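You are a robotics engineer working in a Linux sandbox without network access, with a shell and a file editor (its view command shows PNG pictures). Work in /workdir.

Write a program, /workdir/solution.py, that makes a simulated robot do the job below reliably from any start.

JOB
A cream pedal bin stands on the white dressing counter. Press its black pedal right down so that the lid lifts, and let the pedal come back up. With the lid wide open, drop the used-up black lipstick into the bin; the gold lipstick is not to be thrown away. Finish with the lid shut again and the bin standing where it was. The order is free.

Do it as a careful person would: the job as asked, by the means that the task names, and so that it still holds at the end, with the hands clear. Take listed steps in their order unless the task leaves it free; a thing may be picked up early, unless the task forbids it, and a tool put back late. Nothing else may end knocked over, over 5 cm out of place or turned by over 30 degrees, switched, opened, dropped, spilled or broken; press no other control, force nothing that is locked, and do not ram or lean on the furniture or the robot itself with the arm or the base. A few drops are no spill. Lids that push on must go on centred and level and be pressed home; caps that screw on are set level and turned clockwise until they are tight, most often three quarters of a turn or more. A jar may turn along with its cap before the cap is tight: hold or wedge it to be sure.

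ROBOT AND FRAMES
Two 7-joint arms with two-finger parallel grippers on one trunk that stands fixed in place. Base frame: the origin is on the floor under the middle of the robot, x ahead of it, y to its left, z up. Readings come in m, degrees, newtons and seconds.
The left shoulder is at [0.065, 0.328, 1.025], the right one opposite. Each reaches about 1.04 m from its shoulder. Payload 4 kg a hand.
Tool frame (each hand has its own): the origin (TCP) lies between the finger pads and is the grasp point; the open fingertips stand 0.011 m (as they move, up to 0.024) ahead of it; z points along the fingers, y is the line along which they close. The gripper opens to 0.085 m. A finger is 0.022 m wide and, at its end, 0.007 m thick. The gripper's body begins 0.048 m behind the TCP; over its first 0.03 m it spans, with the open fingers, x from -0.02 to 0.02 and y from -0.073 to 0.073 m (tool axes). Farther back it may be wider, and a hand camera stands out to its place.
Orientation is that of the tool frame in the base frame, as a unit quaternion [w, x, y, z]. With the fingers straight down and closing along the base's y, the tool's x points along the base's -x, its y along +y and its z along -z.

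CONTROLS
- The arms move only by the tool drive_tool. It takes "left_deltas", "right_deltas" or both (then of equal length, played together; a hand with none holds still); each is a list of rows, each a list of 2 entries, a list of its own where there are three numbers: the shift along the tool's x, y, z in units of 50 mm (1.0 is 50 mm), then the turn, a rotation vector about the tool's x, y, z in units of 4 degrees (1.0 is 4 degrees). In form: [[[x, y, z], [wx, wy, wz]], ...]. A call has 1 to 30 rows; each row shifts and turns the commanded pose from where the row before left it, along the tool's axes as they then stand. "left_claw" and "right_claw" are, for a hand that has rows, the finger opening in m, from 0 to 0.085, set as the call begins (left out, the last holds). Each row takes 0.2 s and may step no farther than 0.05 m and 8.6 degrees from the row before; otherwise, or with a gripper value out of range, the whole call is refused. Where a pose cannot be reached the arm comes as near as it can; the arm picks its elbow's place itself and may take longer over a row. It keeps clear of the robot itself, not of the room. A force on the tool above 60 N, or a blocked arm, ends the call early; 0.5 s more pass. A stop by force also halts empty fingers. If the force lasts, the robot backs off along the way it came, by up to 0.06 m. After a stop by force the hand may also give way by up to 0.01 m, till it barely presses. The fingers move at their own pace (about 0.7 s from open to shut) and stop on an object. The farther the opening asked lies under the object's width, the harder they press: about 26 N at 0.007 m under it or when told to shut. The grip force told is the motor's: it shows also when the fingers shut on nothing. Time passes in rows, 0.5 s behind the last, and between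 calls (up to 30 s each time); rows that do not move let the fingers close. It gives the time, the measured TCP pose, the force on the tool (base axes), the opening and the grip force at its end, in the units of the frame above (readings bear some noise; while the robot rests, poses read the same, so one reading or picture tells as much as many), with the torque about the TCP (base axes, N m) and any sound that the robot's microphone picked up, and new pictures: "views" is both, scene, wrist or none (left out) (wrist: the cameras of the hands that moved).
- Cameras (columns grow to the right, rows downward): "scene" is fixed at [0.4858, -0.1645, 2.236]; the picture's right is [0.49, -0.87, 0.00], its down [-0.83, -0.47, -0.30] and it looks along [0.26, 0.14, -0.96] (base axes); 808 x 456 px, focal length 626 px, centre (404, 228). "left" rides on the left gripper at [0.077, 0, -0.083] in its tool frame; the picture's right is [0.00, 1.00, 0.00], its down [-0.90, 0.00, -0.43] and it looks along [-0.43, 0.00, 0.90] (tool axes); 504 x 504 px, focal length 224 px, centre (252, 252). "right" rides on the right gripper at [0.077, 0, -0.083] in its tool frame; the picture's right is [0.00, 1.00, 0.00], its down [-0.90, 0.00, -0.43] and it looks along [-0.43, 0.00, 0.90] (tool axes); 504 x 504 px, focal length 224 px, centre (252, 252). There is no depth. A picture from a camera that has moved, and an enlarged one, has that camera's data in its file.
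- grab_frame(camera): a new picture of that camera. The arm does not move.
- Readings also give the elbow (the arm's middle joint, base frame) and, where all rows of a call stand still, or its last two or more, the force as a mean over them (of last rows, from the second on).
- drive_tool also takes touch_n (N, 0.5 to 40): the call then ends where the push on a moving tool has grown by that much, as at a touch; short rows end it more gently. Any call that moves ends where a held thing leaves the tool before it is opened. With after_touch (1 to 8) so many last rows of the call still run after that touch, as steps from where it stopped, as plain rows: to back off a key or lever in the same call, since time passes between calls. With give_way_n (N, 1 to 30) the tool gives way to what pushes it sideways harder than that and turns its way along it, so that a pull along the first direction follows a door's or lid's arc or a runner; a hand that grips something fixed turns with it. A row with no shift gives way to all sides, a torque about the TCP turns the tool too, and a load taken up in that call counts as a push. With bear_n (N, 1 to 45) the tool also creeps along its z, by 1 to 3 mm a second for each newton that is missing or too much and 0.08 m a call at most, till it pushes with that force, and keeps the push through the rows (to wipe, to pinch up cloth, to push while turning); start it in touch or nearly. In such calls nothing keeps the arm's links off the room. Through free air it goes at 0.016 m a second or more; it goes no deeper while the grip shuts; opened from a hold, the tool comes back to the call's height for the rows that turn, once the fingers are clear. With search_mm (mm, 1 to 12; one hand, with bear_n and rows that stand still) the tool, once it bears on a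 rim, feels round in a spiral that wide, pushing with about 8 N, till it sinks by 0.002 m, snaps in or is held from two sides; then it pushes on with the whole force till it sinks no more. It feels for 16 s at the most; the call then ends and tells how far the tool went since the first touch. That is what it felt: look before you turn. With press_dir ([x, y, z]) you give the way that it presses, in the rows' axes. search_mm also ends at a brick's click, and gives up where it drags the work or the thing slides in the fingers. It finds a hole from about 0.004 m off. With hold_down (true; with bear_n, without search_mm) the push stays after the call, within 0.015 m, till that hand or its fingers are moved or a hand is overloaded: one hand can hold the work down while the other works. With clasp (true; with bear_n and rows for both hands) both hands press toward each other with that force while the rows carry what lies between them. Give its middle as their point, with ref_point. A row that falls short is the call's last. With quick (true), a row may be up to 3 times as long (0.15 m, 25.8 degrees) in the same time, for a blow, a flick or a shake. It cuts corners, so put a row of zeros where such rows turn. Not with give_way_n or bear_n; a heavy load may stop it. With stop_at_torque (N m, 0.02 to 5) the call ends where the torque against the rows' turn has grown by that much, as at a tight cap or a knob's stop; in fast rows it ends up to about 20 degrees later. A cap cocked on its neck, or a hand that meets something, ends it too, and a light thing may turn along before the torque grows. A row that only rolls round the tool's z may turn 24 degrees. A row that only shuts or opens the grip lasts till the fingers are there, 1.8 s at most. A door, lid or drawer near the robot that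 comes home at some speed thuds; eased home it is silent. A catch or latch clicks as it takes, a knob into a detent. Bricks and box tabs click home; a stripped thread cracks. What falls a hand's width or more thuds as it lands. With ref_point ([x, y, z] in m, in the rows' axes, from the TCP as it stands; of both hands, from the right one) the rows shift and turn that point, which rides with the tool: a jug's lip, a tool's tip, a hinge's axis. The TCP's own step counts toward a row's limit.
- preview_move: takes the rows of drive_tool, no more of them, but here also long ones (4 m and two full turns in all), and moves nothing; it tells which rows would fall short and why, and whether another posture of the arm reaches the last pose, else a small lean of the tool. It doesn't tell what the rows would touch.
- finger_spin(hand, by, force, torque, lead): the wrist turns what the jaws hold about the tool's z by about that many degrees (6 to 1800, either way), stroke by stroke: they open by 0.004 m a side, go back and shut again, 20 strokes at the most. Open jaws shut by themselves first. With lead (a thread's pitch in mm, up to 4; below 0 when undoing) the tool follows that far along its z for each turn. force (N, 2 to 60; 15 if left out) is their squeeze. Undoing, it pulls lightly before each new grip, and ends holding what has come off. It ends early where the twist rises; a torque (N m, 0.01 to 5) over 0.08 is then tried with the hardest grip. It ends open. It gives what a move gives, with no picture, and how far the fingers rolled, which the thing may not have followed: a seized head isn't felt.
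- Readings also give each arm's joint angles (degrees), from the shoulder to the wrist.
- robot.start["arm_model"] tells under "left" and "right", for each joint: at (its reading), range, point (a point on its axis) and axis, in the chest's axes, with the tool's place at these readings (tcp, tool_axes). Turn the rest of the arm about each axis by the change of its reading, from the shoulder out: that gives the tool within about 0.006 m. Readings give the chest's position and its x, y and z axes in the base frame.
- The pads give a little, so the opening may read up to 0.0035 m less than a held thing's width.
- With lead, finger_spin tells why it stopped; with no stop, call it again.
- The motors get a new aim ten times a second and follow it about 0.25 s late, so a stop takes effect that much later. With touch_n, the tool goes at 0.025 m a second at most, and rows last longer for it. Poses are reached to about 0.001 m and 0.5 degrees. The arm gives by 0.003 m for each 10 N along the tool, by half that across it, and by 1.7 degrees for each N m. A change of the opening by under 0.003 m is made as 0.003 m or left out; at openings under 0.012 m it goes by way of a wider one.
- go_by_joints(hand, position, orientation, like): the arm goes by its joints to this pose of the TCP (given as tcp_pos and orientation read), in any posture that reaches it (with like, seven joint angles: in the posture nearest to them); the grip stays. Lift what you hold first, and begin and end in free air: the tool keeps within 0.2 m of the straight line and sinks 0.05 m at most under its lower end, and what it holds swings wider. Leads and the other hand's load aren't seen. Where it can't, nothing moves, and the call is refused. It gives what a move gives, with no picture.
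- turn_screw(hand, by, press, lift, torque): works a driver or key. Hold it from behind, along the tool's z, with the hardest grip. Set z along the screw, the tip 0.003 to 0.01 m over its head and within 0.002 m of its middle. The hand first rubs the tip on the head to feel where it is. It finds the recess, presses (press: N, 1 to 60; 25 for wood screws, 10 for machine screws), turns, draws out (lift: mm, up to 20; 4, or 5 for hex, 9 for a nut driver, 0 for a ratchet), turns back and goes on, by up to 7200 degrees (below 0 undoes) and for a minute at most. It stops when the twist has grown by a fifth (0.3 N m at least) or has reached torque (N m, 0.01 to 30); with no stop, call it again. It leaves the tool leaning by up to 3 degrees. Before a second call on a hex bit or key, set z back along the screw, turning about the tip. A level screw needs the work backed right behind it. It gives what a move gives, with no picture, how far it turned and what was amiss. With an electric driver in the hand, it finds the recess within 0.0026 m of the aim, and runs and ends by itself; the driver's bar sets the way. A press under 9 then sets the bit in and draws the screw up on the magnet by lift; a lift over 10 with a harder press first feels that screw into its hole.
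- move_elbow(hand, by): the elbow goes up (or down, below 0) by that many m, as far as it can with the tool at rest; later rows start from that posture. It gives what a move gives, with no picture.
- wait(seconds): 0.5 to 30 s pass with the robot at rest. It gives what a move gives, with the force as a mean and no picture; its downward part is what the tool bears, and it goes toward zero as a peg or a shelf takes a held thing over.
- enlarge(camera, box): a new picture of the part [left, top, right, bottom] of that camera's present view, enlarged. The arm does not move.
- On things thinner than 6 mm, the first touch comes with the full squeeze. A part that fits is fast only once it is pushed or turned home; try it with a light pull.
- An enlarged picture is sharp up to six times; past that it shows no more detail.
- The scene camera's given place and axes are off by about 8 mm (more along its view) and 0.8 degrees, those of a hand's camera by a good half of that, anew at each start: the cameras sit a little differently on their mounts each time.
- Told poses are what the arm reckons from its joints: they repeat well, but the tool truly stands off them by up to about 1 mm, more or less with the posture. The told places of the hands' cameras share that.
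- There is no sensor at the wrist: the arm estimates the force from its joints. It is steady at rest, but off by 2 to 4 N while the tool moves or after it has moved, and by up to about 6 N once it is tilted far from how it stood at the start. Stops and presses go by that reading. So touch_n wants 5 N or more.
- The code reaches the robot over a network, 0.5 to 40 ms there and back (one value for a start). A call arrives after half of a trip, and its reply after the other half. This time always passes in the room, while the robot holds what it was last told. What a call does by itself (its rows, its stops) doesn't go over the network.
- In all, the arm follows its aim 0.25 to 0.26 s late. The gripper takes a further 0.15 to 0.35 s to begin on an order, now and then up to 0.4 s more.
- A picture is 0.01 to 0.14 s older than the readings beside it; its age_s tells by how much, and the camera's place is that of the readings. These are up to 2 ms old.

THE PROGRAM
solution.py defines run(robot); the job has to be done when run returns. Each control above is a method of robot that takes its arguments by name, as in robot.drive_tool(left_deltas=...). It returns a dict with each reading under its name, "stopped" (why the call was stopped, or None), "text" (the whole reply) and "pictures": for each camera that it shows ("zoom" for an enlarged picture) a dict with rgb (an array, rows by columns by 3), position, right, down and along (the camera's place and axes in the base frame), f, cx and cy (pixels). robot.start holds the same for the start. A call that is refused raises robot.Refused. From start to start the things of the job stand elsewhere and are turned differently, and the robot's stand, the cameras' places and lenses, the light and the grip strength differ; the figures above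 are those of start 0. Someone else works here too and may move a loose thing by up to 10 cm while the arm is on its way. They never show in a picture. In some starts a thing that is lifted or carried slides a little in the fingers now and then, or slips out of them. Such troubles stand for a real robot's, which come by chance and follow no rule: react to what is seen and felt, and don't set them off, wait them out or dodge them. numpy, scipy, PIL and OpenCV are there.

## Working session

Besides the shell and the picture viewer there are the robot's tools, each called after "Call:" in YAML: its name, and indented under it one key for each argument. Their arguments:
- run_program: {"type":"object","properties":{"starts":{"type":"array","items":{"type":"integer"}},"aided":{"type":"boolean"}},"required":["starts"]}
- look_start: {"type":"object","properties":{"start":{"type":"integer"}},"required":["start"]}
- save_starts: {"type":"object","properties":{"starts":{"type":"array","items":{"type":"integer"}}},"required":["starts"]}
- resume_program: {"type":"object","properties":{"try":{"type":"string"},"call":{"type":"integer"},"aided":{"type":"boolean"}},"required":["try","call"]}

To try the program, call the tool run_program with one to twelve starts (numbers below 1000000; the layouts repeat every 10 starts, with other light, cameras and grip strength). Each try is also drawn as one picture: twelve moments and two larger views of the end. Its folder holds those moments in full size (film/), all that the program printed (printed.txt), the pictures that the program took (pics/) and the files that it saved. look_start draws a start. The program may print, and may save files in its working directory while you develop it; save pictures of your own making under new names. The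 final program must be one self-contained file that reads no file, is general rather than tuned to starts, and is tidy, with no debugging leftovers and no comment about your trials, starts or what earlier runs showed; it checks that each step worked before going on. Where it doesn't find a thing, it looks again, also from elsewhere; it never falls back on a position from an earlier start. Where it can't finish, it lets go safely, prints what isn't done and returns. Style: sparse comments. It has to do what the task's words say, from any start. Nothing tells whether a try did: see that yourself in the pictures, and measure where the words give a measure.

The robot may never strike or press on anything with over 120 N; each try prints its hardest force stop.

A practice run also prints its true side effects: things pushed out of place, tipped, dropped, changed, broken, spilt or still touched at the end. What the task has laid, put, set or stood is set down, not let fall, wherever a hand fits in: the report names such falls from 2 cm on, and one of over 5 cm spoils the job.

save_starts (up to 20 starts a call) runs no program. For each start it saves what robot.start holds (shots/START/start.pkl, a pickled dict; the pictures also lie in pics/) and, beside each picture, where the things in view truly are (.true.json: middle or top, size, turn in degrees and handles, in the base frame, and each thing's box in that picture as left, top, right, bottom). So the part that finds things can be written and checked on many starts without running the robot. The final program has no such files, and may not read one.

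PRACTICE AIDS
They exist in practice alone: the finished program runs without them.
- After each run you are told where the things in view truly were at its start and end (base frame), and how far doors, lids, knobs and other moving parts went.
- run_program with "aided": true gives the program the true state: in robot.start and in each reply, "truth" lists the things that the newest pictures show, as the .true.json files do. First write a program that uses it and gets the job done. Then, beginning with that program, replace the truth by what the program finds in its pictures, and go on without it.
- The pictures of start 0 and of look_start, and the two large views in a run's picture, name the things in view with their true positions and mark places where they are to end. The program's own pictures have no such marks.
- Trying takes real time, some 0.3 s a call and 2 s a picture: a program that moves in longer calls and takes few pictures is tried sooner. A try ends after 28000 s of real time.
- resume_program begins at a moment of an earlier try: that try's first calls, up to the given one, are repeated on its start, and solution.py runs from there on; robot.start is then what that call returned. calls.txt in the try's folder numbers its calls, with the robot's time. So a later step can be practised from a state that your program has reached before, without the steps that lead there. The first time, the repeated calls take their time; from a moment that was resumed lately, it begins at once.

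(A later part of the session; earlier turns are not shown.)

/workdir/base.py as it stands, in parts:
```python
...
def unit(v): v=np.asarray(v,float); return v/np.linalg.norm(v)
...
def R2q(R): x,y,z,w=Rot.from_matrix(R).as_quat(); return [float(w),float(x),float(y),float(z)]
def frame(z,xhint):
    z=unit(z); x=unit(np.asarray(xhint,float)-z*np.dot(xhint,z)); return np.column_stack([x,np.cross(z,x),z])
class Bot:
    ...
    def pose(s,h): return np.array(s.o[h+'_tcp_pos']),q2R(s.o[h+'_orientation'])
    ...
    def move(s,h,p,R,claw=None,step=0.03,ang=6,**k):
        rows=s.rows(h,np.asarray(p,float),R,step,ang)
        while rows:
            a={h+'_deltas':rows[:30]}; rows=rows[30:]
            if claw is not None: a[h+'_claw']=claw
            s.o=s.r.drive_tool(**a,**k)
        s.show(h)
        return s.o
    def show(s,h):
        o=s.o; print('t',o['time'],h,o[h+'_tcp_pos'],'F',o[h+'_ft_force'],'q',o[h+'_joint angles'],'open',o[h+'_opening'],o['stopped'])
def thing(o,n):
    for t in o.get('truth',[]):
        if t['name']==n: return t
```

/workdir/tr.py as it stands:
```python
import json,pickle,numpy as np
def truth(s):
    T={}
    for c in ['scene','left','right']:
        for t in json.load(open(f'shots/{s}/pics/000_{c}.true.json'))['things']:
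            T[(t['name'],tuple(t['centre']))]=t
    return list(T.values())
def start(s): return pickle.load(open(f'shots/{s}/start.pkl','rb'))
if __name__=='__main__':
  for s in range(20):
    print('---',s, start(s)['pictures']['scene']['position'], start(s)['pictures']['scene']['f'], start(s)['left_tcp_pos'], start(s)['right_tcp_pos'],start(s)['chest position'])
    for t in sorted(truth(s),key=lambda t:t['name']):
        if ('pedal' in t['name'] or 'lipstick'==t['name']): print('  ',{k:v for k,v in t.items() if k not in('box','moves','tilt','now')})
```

View /workdir/runs/003_start1/film.png

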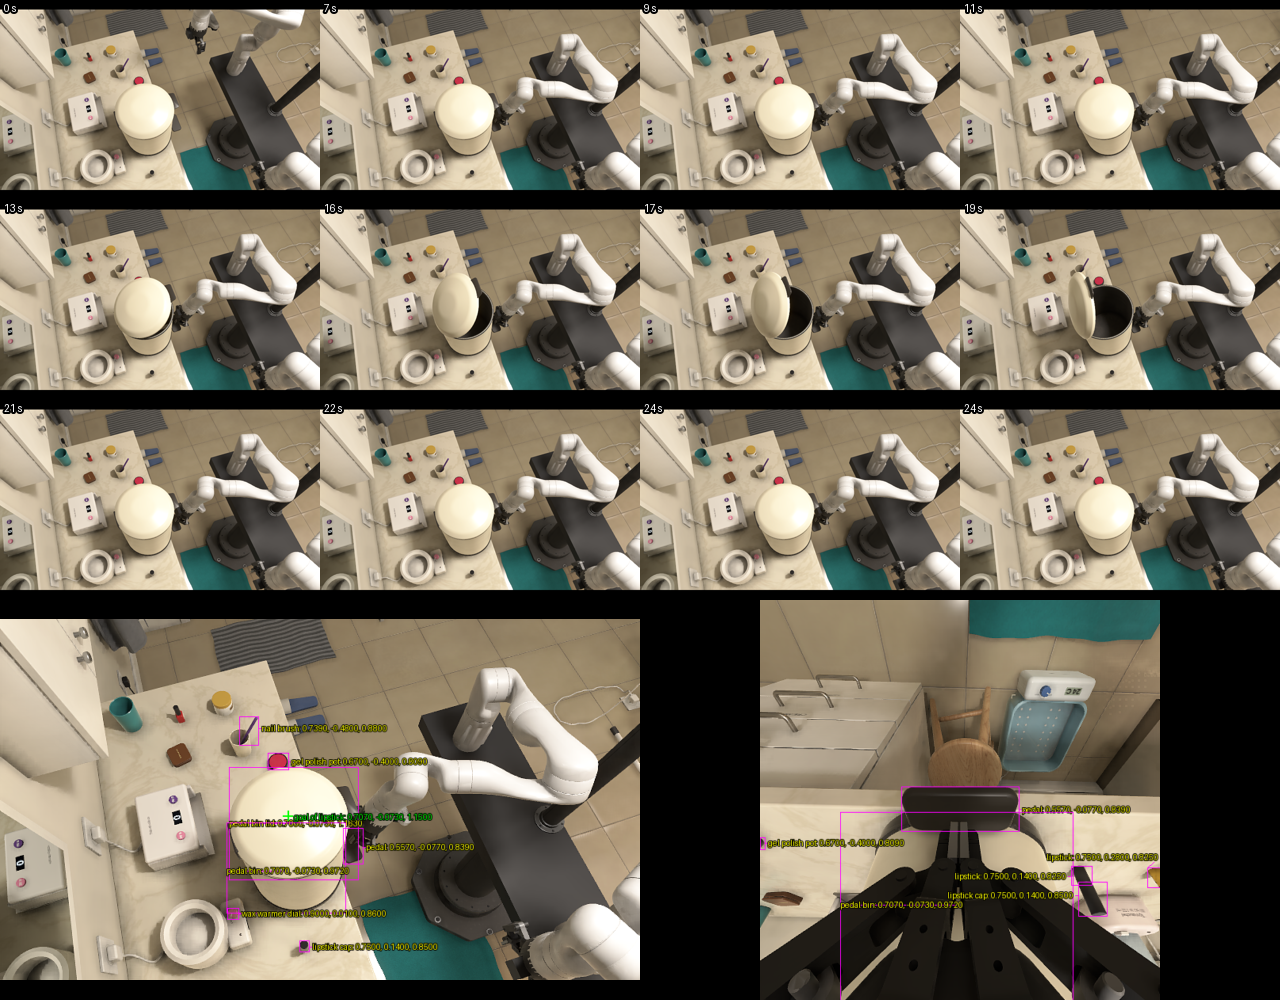

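```bash
cd /workdir; cat > kin.py <<'E'
class Arm:
    def __init__(s,m,chest):
        s.at=np.radians(m['at']); s.lo,s.hi=np.radians(m['range']).T
        s.P=np.array(m['point'])+chest; s.A=np.array([unit(a) for a in m['axis']])
        s.tcp=np.array(m['tcp'])+chest; s.R0=Rot.from_matrix(np.array(m['tool_axes']).T).as_matrix()
        s.K=np.array([[[0,-a[2],a[1]],[a[2],0,-a[0]],[-a[1],a[0],0]] for a in s.A]); s.K2=s.K@s.K
    def fk(s,q):
        q=np.atleast_2d(q); n=len(q); R=np.tile(np.eye(3),(n,1,1)); t=np.zeros((n,3)); P=np.zeros((n,7,3)); A=P.copy()
        d=q-s.at
        for i in range(7):
            P[:,i]=R@s.P[i]+t; A[:,i]=R@s.A[i]
            R=R@(np.eye(3)+np.sin(d[:,i])[:,None,None]*s.K[i]+(1-np.cos(d[:,i]))[:,None,None]*s.K2[i])
            t=P[:,i]-R@s.P[i]
        return R@s.tcp+t,R@s.R0,P,A
    def ik(s,p,R,q,it=30):
        q=np.atleast_2d(q).copy()
        for _ in range(it):
            p0,R0,P,A=s.fk(q)
            e=np.hstack([p-p0,0.3*Rot.from_matrix(R@R0.transpose(0,2,1)).as_rotvec()])
            J=np.concatenate([np.cross(A,p0[:,None]-P),0.3*A],2)
            dq=(J@np.linalg.solve(J.transpose(0,2,1)@J+1e-4*np.eye(6),e[...,None]))[...,0]
            dq/=np.maximum(1,np.abs(dq).max(1,keepdims=True)/0.4)
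            q=np.clip(q+dq,s.lo+0.05,s.hi-0.05)
        return q,np.linalg.norm(e,axis=1)
def proj(pic,X):
    v=np.asarray(X)-pic['position']; z=v@pic['along']
    return np.stack([pic['cx']+pic['f']*(v@pic['right'])/z,pic['cy']+pic['f']*(v@pic['down'])/z],-1)
def zoom(robot,cam,pic,X,half):
    u,v=proj(pic,X); h,w=pic['rgb'].shape[:2]
    u=np.clip(u,half,w-half); v=np.clip(v,half,h-half)
    return robot.enlarge(camera=cam,box=[int(u-half),int(v-half),int(u+half),int(v+half)])
E
cat > exp.py <<'E'
import time
def run(robot):
    b=Bot(robot); up=np.array([0,0,1.])
    arms={h:Arm(robot.start['arm_model'][h],np.array(robot.start['chest position'])) for h in('left','right')}
    sc=robot.start['pictures']['scene']
    def gj(h,p,R):
        q0=np.radians(b.o[h+'_joint angles']); rng=np.random.default_rng(0)
        q,e=arms[h].ik(p,R,q0+rng.normal(0,0.6,(200,7)))
        el=arms[h].fk(q)[2][:,3,2]
        k=np.argmin(np.where(e<1e-3,np.linalg.norm(q-q0,axis=1)+5*np.maximum(0,1.15-el),99)); 
        print('want',np.degrees(q[k]).round(1),e[k],p)
        try:
            b.o=robot.go_by_joints(hand=h,position=list(map(float,p)),orientation=R2q(R),like=np.degrees(q[k]).tolist())
        except robot.Refused as x: print('refused',x)
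        b.show(h); print('  fk',arms[h].fk(np.radians(b.o[h+'_joint angles']))[0].round(4))
    p=np.array([0.82,-0.1,1.3])
    gj('right',p,frame([1,0,0],[0,0,1])); print(b.o['text'])
    zoom(robot,'scene',sc,p-[0.17,0,0],150)
    b.move('right',p,frame([1,0,0],[0,0,1]),claw=0.0); b.o=robot.wait(seconds=1)
    zoom(robot,'scene',sc,p-[0.17,0,0],150); robot.grab_frame(camera='right')
    gj('right',p,frame([1,0,0],[0,-1,0]))
    zoom(robot,'scene',sc,p-[0.17,0,0],150)
    c=np.array(thing(robot.start,'pedal bin')['centre']); hd=np.array(thing(robot.start,'pedal')['handles'][0])
    d=unit((hd-c)*[1,1,0]); t=np.cross(up,d)
    zoom(robot,'scene',sc,c,130); zoom(robot,'scene',sc,[0.7,0.59,0.83],40)
    R=frame(-d*np.sin(np.radians(25))-up*np.cos(np.radians(25)),d); z=R[:,2]
    p=hd+d*0.005-z*0.024
    gj('right',p+up*0.3+d*0.15,R)
    robot.grab_frame(camera='right')
    b.move('right',p+up*0.1+d*0.05,R,views='wrist')
    b.move('right',p+up*0.015,R)
    p0,R0=b.pose('right')
    b.move('right',p-up*0.04,R,step=0.004,touch_n=28,views='scene'); print(b.o['text'][:300])
    print('lid',thing(b.o,'pedal bin lid')['now'],thing(b.o,'pedal'))
    b.o=robot.wait(seconds=1); b.show('right')
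    H=c*[1,1,0]+up*1.149-d*0.125
    Rl=frame([1,0,-0.1],[0,0,1])
    a=H+up*0.16+d*0.16
    gj('left',np.array([0.4,a[1],a[2]]),Rl)
    b.move('left',a,Rl,claw=0.0,views='both')
    for k in (0.09,0.06,0.04,0.02,0.01):
        b.move('left',H+up*0.16+d*k,Rl,step=0.01,views='scene')
        print(k,'lid',thing(b.o,'pedal bin lid')['now'],[l for l in b.o['text'].split('\n') if 'sound' in l])
    b.move('left',np.array([0.4,a[1],a[2]]),Rl,views='both')
    b.move('right',p+up*0.1+d*0.05,R,views='both')
    print('lid',thing(b.o,'pedal bin lid')['now'],thing(b.o,'pedal'))
    zoom(robot,'scene',sc,c+up*0.25,130)
    a=H+up*0.16-d*0.1
    b.move('left',np.array([0.4,a[1],a[2]]),Rl,views='wrist')
    b.move('left',a-[0.07,0,0],Rl)
    for k in (-0.07,-0.05,-0.03,-0.02,-0.01,0.0,0.01):
        b.move('left',H+up*0.16+d*k-[0.07,0,0],Rl,step=0.01,views='scene')
        print(k,'lid',thing(b.o,'pedal bin lid')['now'],{k:v for k,v in b.o.items() if 'sound' in k or 'hear' in k},b.o['text'][-100:])
    b.o=robot.wait(seconds=2); print(b.o['text'][-200:])
E
cat base.py kin.py exp.py > solution.py
```

```text
(no output)
```

Call:
run_program:
  starts: [4]
  aided: true

```text
start 4: the program ran to its end; ended at 59 s after 37 calls; force stops 0; side effects: none; picture: runs/004_start4/film.png
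truly, at the start (base frame, m): pedal middle [0.689, 0.193, 0.839], turned to -0.0 degrees (shut 0.0, open 6.0); pedal bin lid middle [0.665, 0.34, 1.163], turned to -0.0 degrees (shut 0.0, open 94.0); pedal bin middle [0.665, 0.341, 0.972], turned 9.0 degrees
truly, at the end (base frame, m): pedal middle [0.689, 0.193, 0.839], turned to -0.0 degrees (shut 0.0, open 6.0); pedal bin lid middle [0.665, 0.34, 1.163], turned to -0.0 degrees (shut 0.0, open 94.0); lipstick middle [0.7, 0.59, 0.825], turned 0.0 degrees; pedal bin middle [0.665, 0.341, 0.972], turned 9.0 degrees; gel polish pot middle [0.62, 0.05, 0.809], turned 0.0 degrees; nail brush middle [0.689, -0.03, 0.88], turned -11.0 degrees; brush pot middle [0.71, -0.03, 0.84], turned 0.0 degrees; nail lamp long timer button middle [0.93, 0.115, 0.889], slid to -0.0 (shut 0.0, open 0.003); nail lamp short timer button middle [0.93, 0.225, 0.889], slid to -0.0 (shut 0.0, open 0.003); nail lamp middle [0.95, 0.17, 0.844], turned -90.0 degrees; eye shadow compact lid middle [0.9, -0.07, 0.814], turned to -0.0 degrees (shut 0.0, open 125.0); dresser make-up drawer middle [0.735, -0.065, 0.674], slid to 0.0 (shut 0.0, open 0.37); eye shadow compact middle [0.9, -0.07, 0.805], turned -78.0 degrees; face cream lid middle [0.73, -0.2, 0.847], turned -90.0 degrees; face cream jar middle [0.73, -0.2, 0.825], turned -90.0 degrees; wax warmer dial middle [0.85, 0.46, 0.86], turned to 0.0 degrees (shut 0.0, open 120.0)
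truly, parts that move: pedal turns from 0 (shut) to 6 (open) degrees: -0 at the start, -0 to -0 on the way, -0 at the end; pedal bin lid turns from 0 (shut) to 94 (open) degrees: -0 at the start, -0 to -0 on the way, -0 at the end; medicine cabinet plaster door turns from 0 (shut) to 110 (open) degrees: 0 at the start, 0 to 0 on the way, 0 at the end; medicine cabinet tablet door turns from 0 (shut) to 110 (open) degrees: 0 at the start, 0 to 0 on the way, 0 at the end; nail lamp long timer button slides from 0 (shut) to 3 (open) mm: -0 at the start, -0 to -0 on the way, -0 at the end; nail lamp short timer button slides from 0 (shut) to 3 (open) mm: -0 at the start, -0 to -0 on the way, -0 at the end; eye shadow compact lid turns from 0 (shut) to 125 (open) degrees: -0 at the start, -0 to -0 on the way, -0 at the end; dresser make-up drawer slides from 0 (shut) to 370 (open) mm: 0 at the start, 0 to 0 on the way, 0 at the end
.2, 41.4, -169.1, 131.0, 90.5, 61.0, -86.5] open 0.0 None
t 43.8 right [0.6951, 0.143, 0.8973] F [-0.3, 1.7, 0.0] q [-153.4, -77.1, -170.0, 1.9, -32.1, 89.1, -109.5] open 0.0 None
lid -0.0 {'name': 'pedal', 'centre': [0.689, 0.193, 0.839], 'handles': [[0.69, 0.19, 0.844]], 'moves': 'turns', 'axis': [0.99, 0.16, 0.0], 'pivot': [0.65, 0.435, 0.836], 'now': -0.0, 'shut_open': [0.0, 6.0]}
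t 46.4 left [0.4002, 0.5637, 1.3085] F [0.6, 3.4, 2.5] q [-106.9, 77.1, -154.3, 117.0, 83.9, 61.1, -33.5] open 0.0 None
t 48.9 left [0.5573, 0.5631, 1.3101] F [0.2, 3.9, 2.8] q [-88.7, 71.9, -136.9, 107.8, 102.5, 54.6, -39.9] open 0.0 None
t 50.9 left [0.5639, 0.5326, 1.308] F [-0.8, 2.1, 2.4] q [-86.9, 69.4, -135.7, 110.5, 106.1, 55.3, -46.8] open 0.0 None
-0.07 lid -0.0 {} 
chest position: [-0.0, 0.0, 1.0247]
chest axes: [[1.0, 0.0, 0.0], [0.0, 1.0, 0.0], [0.0, 0.0, 1.0]]
t 51.9 left [0.5663, 0.5137, 1.3085] F [0.9, 3.1, 2.0] q [-85.8, 67.5, -135.2, 112.0, 108.0, 56.2, -50.6] open 0.0 None
-0.05 lid -0.0 {} 
chest position: [-0.0, 0.0, 1.0247]
chest axes: [[1.0, 0.0, 0.0], [0.0, 1.0, 0.0], [0.0, 0.0, 1.0]]
t 53.0 left [0.5693, 0.4938, 1.3093] F [-0.2, 1.9, 1.4] q [-84.3, 66.0, -134.7, 113.6, 110.5, 57.0, -55.0] open 0.0 None
-0.03 lid -0.0 {} 
chest position: [-0.0, 0.0, 1.0247]
chest axes: [[1.0, 0.0, 0.0], [0.0, 1.0, 0.0], [0.0, 0.0, 1.0]]
t 53.7 left [0.5711, 0.4842, 1.309] F [-0.1, 2.7, 3.0] q [-83.5, 64.9, -134.4, 113.8, 110.7, 57.7, -56.8] open 0.0 None
-0.02 lid -0.0 {} 
chest position: [-0.0, 0.0, 1.0247]
chest axes: [[1.0, 0.0, 0.0], [0.0, 1.0, 0.0], [0.0, 0.0, 1.0]]
t 54.6 left [0.5734, 0.4741, 1.3098] F [0.3, 3.5, 1.4] q [-82.2, 64.2, -134.5, 114.1, 111.5, 58.9, -58.3] open 0.0 None
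-0.01 lid -0.0 {} 
chest position: [-0.0, 0.0, 1.0247]
chest axes: [[1.0, 0.0, 0.0], [0.0, 1.0, 0.0], [0.0, 0.0, 1.0]]
t 55.4 left [0.5744, 0.4651, 1.3083] F [0.3, 3.5, 1.8] q [-81.5, 63.4, -134.1, 114.9, 112.4, 59.5, -60.3] open 0.0 None
0.0 lid -0.0 {} 
chest position: [-0.0, 0.0, 1.0247]
chest axes: [[1.0, 0.0, 0.0], [0.0, 1.0, 0.0], [0.0, 0.0, 1.0]]
t 56.3 left [0.5763, 0.4532, 1.3085] F [0.6, 3.3, 2.1] q [-80.3, 62.0, -133.5, 115.7, 114.1, 60.5, -63.0] open 0.0 None
0.01 lid -0.0 {} 
chest position: [-0.0, 0.0, 1.0247]
chest axes: [[1.0, 0.0, 0.0], [0.0, 1.0, 0.0], [0.0, 0.0, 1.0]]
joint angles: [-153.3, -76.5, -169.9, 3.2, -32.1, 88.5, -109.1]
right_elbow: [0.4181, -0.13, 1.1218]
chest position: [-0.0, 0.0, 1.0247]
chest axes: [[1.0, 0.0, 0.0], [0.0, 1.0, 0.0], [0.0, 0.0, 1.0]]
```

```bash
cd /workdir; grep -v -e '^chest' -e '^left_' -e '^right_' runs/004_start4/printed.txt | cut -c1-220 | head -32; ls runs/004_start4/pics/*.png | xargs -n1 basename | tr '\n' ' '; cat runs/004_start4/pics/001_zoom.json
cat > mont.py <<'E'
import sys
from PIL import Image
def mont(files,out,cols,w):
    ims=[Image.open(f).convert('RGB') for f in files]
    ims=[i.resize((w,int(w*i.height/i.width)),Image.LANCZOS) for i in ims]
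    h=max(i.height for i in ims); rows=-(-len(ims)//cols)
    m=Image.new('RGB',(cols*w,rows*h))
    for k,i in enumerate(ims): m.paste(i,(k%cols*w,k//cols*h))
    m.save(out)
if __name__=='__main__': mont(sys.argv[4:],sys.argv[1],int(sys.argv[2]),int(sys.argv[3]))
E
cd runs/004_start4/pics; python3 -c "
from PIL import Image; print(Image.open('001_zoom.png').size)"; python3 ../../../mont.py /workdir/pics/a.png 3 600 001_zoom.png 002_zoom.png 004_zoom.png 005_zoom.png 006_zoom.png 003_right.png
```

```text
want [-119.1  -47.  -103.8   76.3   42.2   -9.8  -87.4] 3.4743775084191283e-16 [ 0.82 -0.1   1.3 ]
t 6.0 right [0.8201, -0.1001, 1.3006] F [0.7, 0.4, -3.7] q [-119.3, -46.4, -104.7, 76.0, 42.5, -8.8, -86.8] open 0.0851 None
  fk [[ 0.8201 -0.101   1.3009]]
time: 6.0
t 7.3 right [0.8198, -0.0998, 1.2993] F [-0.1, 0.5, -2.4] q [-118.9, -47.5, -102.9, 76.7, 41.0, -10.6, -86.8] open 0.0 None
want [-122.1  -41.6 -115.1   76.5    0.    -7.2 -127. ] 4.024867826094521e-16 [ 0.82 -0.1   1.3 ]
t 11.7 right [0.8202, -0.1002, 1.3] F [-0.3, 1.8, -2.8] q [-122.5, -41.2, -116.2, 76.5, -4.5, -7.2, -121.9] open 0.0 None
  fk [[ 0.8203 -0.1004  1.2997]]
want [-170.5  -94.3 -167.8    4.9  -59.6  114.1 -172.1] 0.6305808790515922 [0.71697433 0.02707504 1.16575139]
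refused it found no way there; nothing moved
t 11.7 right [0.8202, -0.1002, 1.3] F [-0.3, 1.8, -2.8] q [-122.5, -41.2, -116.2, 76.5, -4.5, -7.2, -121.9] open 0.0 None
  fk [[ 0.8203 -0.1004  1.2997]]
t 16.2 right [0.7127, 0.0992, 1.0034] F [-0.7, 1.3, 0.0] q [-155.1, -68.3, -151.1, 1.3, -46.8, 93.8, -109.7] open 0.0 None
t 17.9 right [0.707, 0.1138, 0.9787] F [-0.9, 0.8, -0.3] q [-154.2, -69.9, -152.1, 2.7, -47.0, 92.3, -109.1] open 0.0 None
t 24.2 right [0.6963, 0.146, 0.8898] F [-0.3, 1.5, 0.0] q [-153.0, -77.6, -169.9, 1.7, -31.5, 88.4, -109.6] open 0.0 None
time: 24.2
lid -0.0 {'name': 'pedal', 'centre': [0.689, 0.193, 0.839], 'handles': [[0.69, 0.19, 0.844]], 'moves': 'turns', 'axis': [0.99, 0.16, 0.0], 'pivot': [0.65, 0.435, 0.836], 'now': -0.0, 'shut_open': [0.0, 6.0]}
t 25.7 right [0.6963, 0.146, 0.8897] F [-0.3, 1.5, 0.2] q [-153.0, -77.7, -169.8, 1.6, -31.5, 88.4, -109.6] open 0.0 None
want [ -97.4   42.5 -167.1  131.2   92.5   73.1  -87.6] 6.782791498868572e-16 [0.4        0.30647005 1.309     ]
t 31.8 left [0.3996, 0.3062, 1.309] F [0.0, 2.9, 2.0] q [-94.6, 42.7, -166.8, 131.3, 93.0, 75.7, -87.9] open 0.0851 None
  fk [[0.3998 0.3062 1.309 ]]
t 34.3 left [0.6711, 0.3059, 1.308] F [0.1, 2.2, 3.3] q [-60.6, 37.0, -104.6, 106.9, 122.1, 50.7, -91.7] open 0.0 None
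t 36.5 left [0.659, 0.3762, 1.3098] F [1.9, 2.3, 2.2] q [-72.5, 42.5, -110.3, 108.5, 122.2, 44.7, -85.6] open 0.0 None
0.09 lid -0.0 []
t 37.6 left [0.6546, 0.4041, 1.3089] F [0.4, 2.3, 2.6] q [-76.6, 44.1, -111.4, 108.0, 120.2, 41.6, -81.3] open 0.0 None
0.06 lid -0.0 []
t 38.7 left [0.6511, 0.4257, 1.3088] F [1.0, 2.7, 2.2] q [-79.5, 45.7, -111.9, 108.1, 120.4, 39.3, -80.1] open 0.0 None
0.04 lid -0.0 []
t 39.6 left [0.648, 0.4444, 1.3093] F [0.5, 2.9, 2.7] q [-82.3, 46.6, -112.0, 107.1, 117.9, 36.0, -76.0] open 0.0 None
0.02 lid -0.0 []
t 40.6 left [0.6467, 0.4548, 1.3084] F [0.3, 2.6, 2.7] q [-83.1, 47.1, -112.1, 107.0, 117.6, 35.8, -75.6] open 0.0 None
0.01 lid -0.0 []
000_left.png 000_right.png 000_scene.png 003_zoom.png 006_zoom.png 007_right.png 010_zoom.png 011_zoom.png 012_zoom.png 014_right.png 015_right.png 018_scene.png 019_scene.png 023_left.png 023_scene.png 024_scene.png 025_scene.png 026_scene.png 027_scene.png 028_scene.png 029_left.png 029_scene.png 030_right.png 030_scene.png 031_zoom.png 032_left.png 035_scene.png 036_scene.png 037_scene.png 038_scene.png 039_scene.png 040_scene.png 041_scene.png cat: runs/004_start4/pics/001_zoom.json: No such file or directory
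Traceback (most recent call last):
  File "<string>", line 2, in <module>
    from PIL import Image; print(Image.open('001_zoom.png').size)
                                 ~~~~~~~~~~^^^^^^^^^^^^^^^^
FileNotFoundError: [Errno 2] No such file or directory: '001_zoom.png'
Traceback (most recent call last):
  File "/workdir/runs/004_start4/pics/../../../mont.py", line 10, in <module>
    if __name__=='__main__': mont(sys.argv[4:],sys.argv[1],int(sys.argv[2]),int(sys.argv[3]))
                             ~~~~^^^^^^^^^^^^^^^^^^^^^^^^^^^^^^^^^^^^^^^^^^^^^^^^^^^^^^^^^^^^
  File "/workdir/runs/004_start4/pics/../../../mont.py", line 4, in mont
    ims=[Image.open(f).convert('RGB') for f in files]
         ~~~~~~~~~~^^^
FileNotFoundError: [Errno 2] No such file or directory: '001_zoom.png'
```

View /workdir/pics/a.png

```text
The path /workdir/pics/a.png does not exist. Please provide a valid path.
```

```bash
cd /workdir/runs/004_start4/pics; cat 003_zoom.json;  python3 -c "
from PIL import Image; print(Image.open('003_zoom.png').size,Image.open('012_zoom.png').size)"; python3 ../../../mont.py /workdir/pics/a.png 3 600 003_zoom.png 006_zoom.png 010_zoom.png 011_zoom.png 012_zoom.png 007_right.png; cat 012_zoom.json
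```

```text
{"position": [0.7636, 0.1595, 2.2907], "right": [0.0656, 0.9978, 0.0], "down": [0.9744, -0.064, -0.2153], "along": [-0.2149, 0.0141, -0.9765], "f": 952.2, "cx": 614.1, "cy": 114.0, "age_s": 0.099}(808, 456) (808, 456)
{"position": [0.7636, 0.1595, 2.2907], "right": [0.0656, 0.9978, 0.0], "down": [0.9744, -0.064, -0.2153], "along": [-0.2149, 0.0141, -0.9765], "f": 3570.6, "cx": -644.8, "cy": -324.9, "age_s": 0.11}
```

View /workdir/pics/a.png

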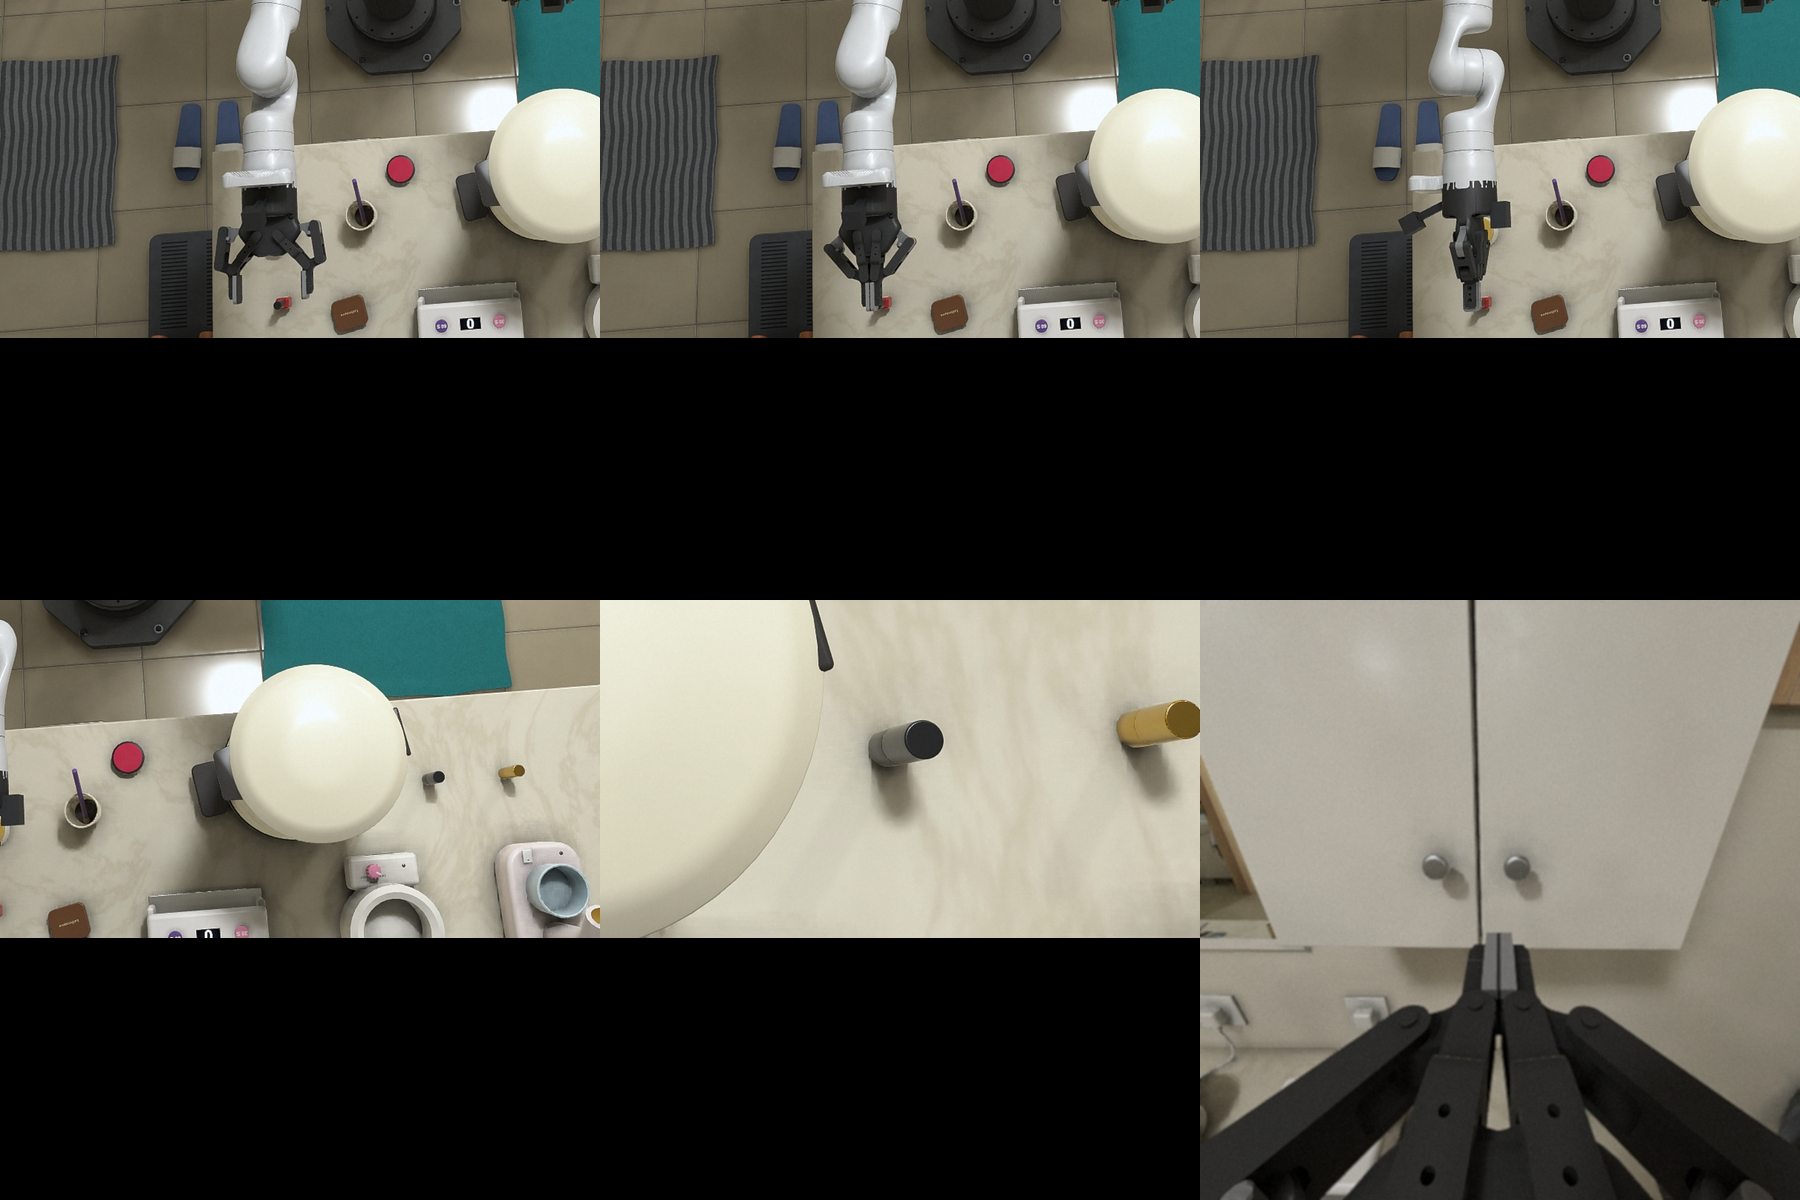

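```bash
cd /workdir; cat > dev.py <<'E'
import json,numpy as np,cv2
from PIL import Image
def load(path):
    path=path[:-4] if path.endswith('.png') else path
    d=json.load(open(path+'.json')); d={k:np.array(v) if isinstance(v,list) else v for k,v in d.items()}
    d['rgb']=np.array(Image.open(path+'.png').convert('RGB')); return d
def proj(pic,X):
    v=np.asarray(X)-pic['position']; z=v@pic['along']
    return np.stack([pic['cx']+pic['f']*(v@pic['right'])/z,pic['cy']+pic['f']*(v@pic['down'])/z],-1)
def ortho(pic,o,ex,ey,xr,yr,res,grid=0.02):
    xs=np.arange(xr[0],xr[1],res); ys=np.arange(yr[0],yr[1],res)
    X=np.array(o)+xs[None,:,None]*np.array(ex)+ys[:,None,None]*np.array(ey)
    uv=(proj(pic,X)-0.5).astype(np.float32)
    im=cv2.remap(pic['rgb'],uv[...,0],uv[...,1],cv2.INTER_CUBIC)
    if grid:
      ov=im.copy()
      for g in np.arange(np.ceil(xr[0]/grid),xr[1]/grid):
        u=int(round((g*grid-xr[0])/res)); cv2.line(ov,(u,0),(u,im.shape[0]),(255,0,0) if g%5==0 else (0,160,255),1)
      for g in np.arange(np.ceil(yr[0]/grid),yr[1]/grid):
        u=int(round((g*grid-yr[0])/res)); cv2.line(ov,(0,u),(im.shape[1],u),(255,0,0) if g%5==0 else (0,160,255),1)
      im=cv2.addWeighted(im,0.6,ov,0.4,0)
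    return im
E
python3 -c "
from dev import *
ims=[ortho(load('runs/004_start4/pics/'+f),[0.82,-0.1,1.3],[0,1,0],[1,0,0],(-0.14,0.14),(-0.42,0.06),0.0006) for f in('003_zoom','006_zoom','010_zoom')]
im=np.hstack(ims); im=(255*(im/255)**0.6).astype(np.uint8)
Image.fromarray(im).save('pics/a.png')
"
```

```text
(no output)
```

View /workdir/pics/a.png

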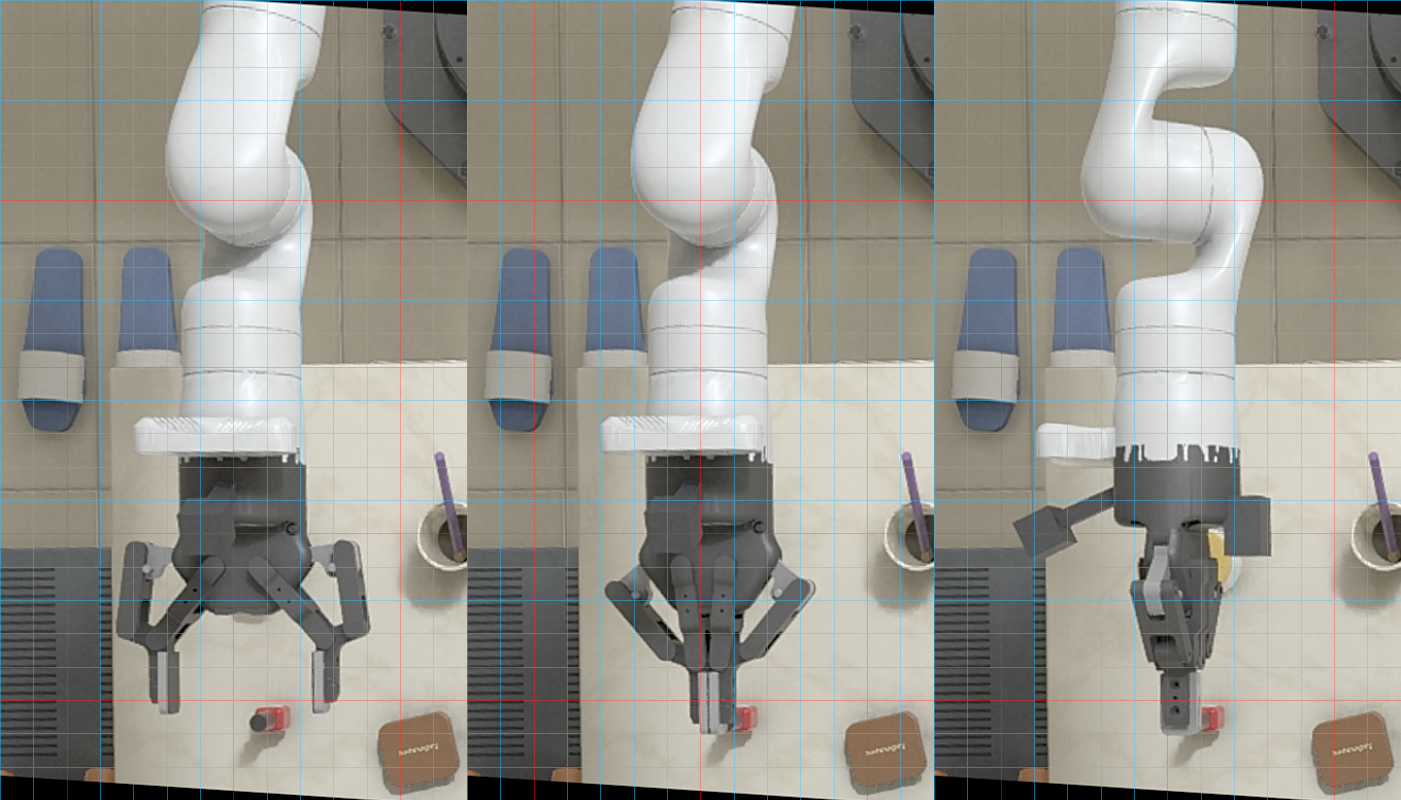

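```bash
cd /workdir; cat base.py kin.py > lib.py; cat > t3.py <<'E'
from lib import *
from tr import *
from scipy.spatial.transform import Slerp
def test(s,h,qs):
    d=start(s); a=Arm(d['arm_model'][h],np.array(d['chest position']))
    for q0,q1 in zip(qs,qs[1:]):
        q=np.radians([q0]); p0,R0,_,_=a.fk(q); p1,R1,P1,_=a.fk(np.radians(q1))
        sl=Slerp([0,1],Rot.from_matrix([R0[0],R1[0]]))
        for t in np.linspace(0,1,21)[1:]:
            q,e=a.ik(p0+(p1-p0)*t,sl(t).as_matrix(),q,it=4)
        print(np.degrees(q[0]).round(1),q1,'elbow diff',np.round(a.fk(q)[2][0,3]-P1[0,3],3),'moved',np.round(np.linalg.norm(p1-p0),2))
test(1,'right',[[-109.8,-22.0,-76.3,89.9,-21.5,95.2,-147.6],[-86.5,-47.6,-71.0,94.8,-50.3,81.2,-165.3],[-99.8,-56.0,-86.3,99.4,-63.7,69.3,-157.1],[-105.2,-61.8,-93.2,99.7,-71.3,64.5,-154.1],[-105.8,-65.1,-96.7,102.2,-76.6,61.0,-151.1],[-104.8,-61.5,-92.1,98.8,-69.9,65.6,-155.2]])
test(4,'left',[[-94.6,42.7,-166.8,131.3,93.0,75.7,-87.9],[-60.6,37.0,-104.6,106.9,122.1,50.7,-91.7],[-72.5,42.5,-110.3,108.5,122.2,44.7,-85.6],[-83.1,47.1,-112.1,107.0,117.6,35.8,-75.6]])
test(4,'left',[[-106.9,77.1,-154.3,117.0,83.9,61.1,-33.5],[-88.7,71.9,-136.9,107.8,102.5,54.6,-39.9],[-80.3,62.0,-133.5,115.7,114.1,60.5,-63.0]])
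E
python3 t3.py
```

```text
[ -85.5  -45.   -73.7   94.8  -47.5   78.4 -167.7] [-86.5, -47.6, -71.0, 94.8, -50.3, 81.2, -165.3] elbow diff [-0.005 -0.013  0.014] moved 0.27
[ -99.8  -55.9  -86.5   99.4  -63.6   69.1 -157.2] [-99.8, -56.0, -86.3, 99.4, -63.7, 69.3, -157.1] elbow diff [-0.    -0.001  0.001] moved 0.14
[-105.2  -61.7  -93.3   99.7  -71.2   64.4 -154.1] [-105.2, -61.8, -93.2, 99.7, -71.3, 64.5, -154.1] elbow diff [-0. -0.  0.] moved 0.07
[-105.8  -65.   -96.8  102.2  -76.5   60.9 -151.1] [-105.8, -65.1, -96.7, 102.2, -76.6, 61.0, -151.1] elbow diff [ 0. -0.  0.] moved 0.04
[-104.8  -61.4  -92.2   98.8  -69.8   65.5 -155.2] [-104.8, -61.5, -92.1, 98.8, -69.9, 65.6, -155.2] elbow diff [-0. -0.  0.] moved 0.05
[ -60.8   36.7 -104.4  106.9  122.1   50.3  -92. ] [-60.6, 37.0, -104.6, 106.9, 122.1, 50.7, -91.7] elbow diff [-0.002 -0.001  0.001] moved 0.27
[ -72.7   42.2 -110.1  108.5  122.2   44.3  -85.9] [-72.5, 42.5, -110.3, 108.5, 122.2, 44.7, -85.6] elbow diff [-0.001 -0.001  0.001] moved 0.07
[ -82.9   47.4 -112.3  107.   117.6   36.2  -75.3] [-83.1, 47.1, -112.1, 107.0, 117.6, 35.8, -75.6] elbow diff [ 0.001  0.001 -0.001] moved 0.08
[ -88.9   71.8 -136.7  107.8  102.4   54.3  -40. ] [-88.7, 71.9, -136.9, 107.8, 102.5, 54.6, -39.9] elbow diff [-0.001 -0.     0.001] moved 0.16
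[ -80.2   62.1 -133.6  115.7  114.1   60.6  -63. ] [-80.3, 62.0, -133.5, 115.7, 114.1, 60.5, -63.0] elbow diff [ 0.  0. -0.] moved 0.11
```

```bash
cd /workdir; python3 -c "
from dev import *
def fr(c,a): d=np.array([np.cos(a),np.sin(a),0]); return np.array(c),d,np.cross([0,0,1],d)
c,d,t=fr([0.707,-0.073,0],np.radians(-178.7))
A=ortho(load('runs/003_start1/pics/002_right'),c+[0,0,0.844],t,d,(-0.14,0.14),(0.0,0.22),0.0006)
B=ortho(load('runs/003_start1/pics/004_right'),c+[0,0,0.844],t,d,(-0.14,0.14),(0.0,0.22),0.0006)
c,d,t=fr([0.665,0.341,0],np.radians(-80.8))
C=ortho(load('runs/004_start4/pics/011_zoom'),c+[0,0,1.151],t,d,(-0.16,0.16),(-0.18,0.22),0.0006)
l=np.vstack([A,B])[:]; 
im=np.zeros((734,467+534+734,3),np.uint8); im[:l.shape[0],:467]=l; im[:C.shape[0],467:467+C.shape[1]]=C
im[:,1001:]=cv2.resize(load('runs/004_start4/pics/023_left')['rgb'],(734,734))
im=(255*(im/255)**0.7).astype(np.uint8)
Image.fromarray(im).save('pics/a.png')
"
```

```text
(no output)
```

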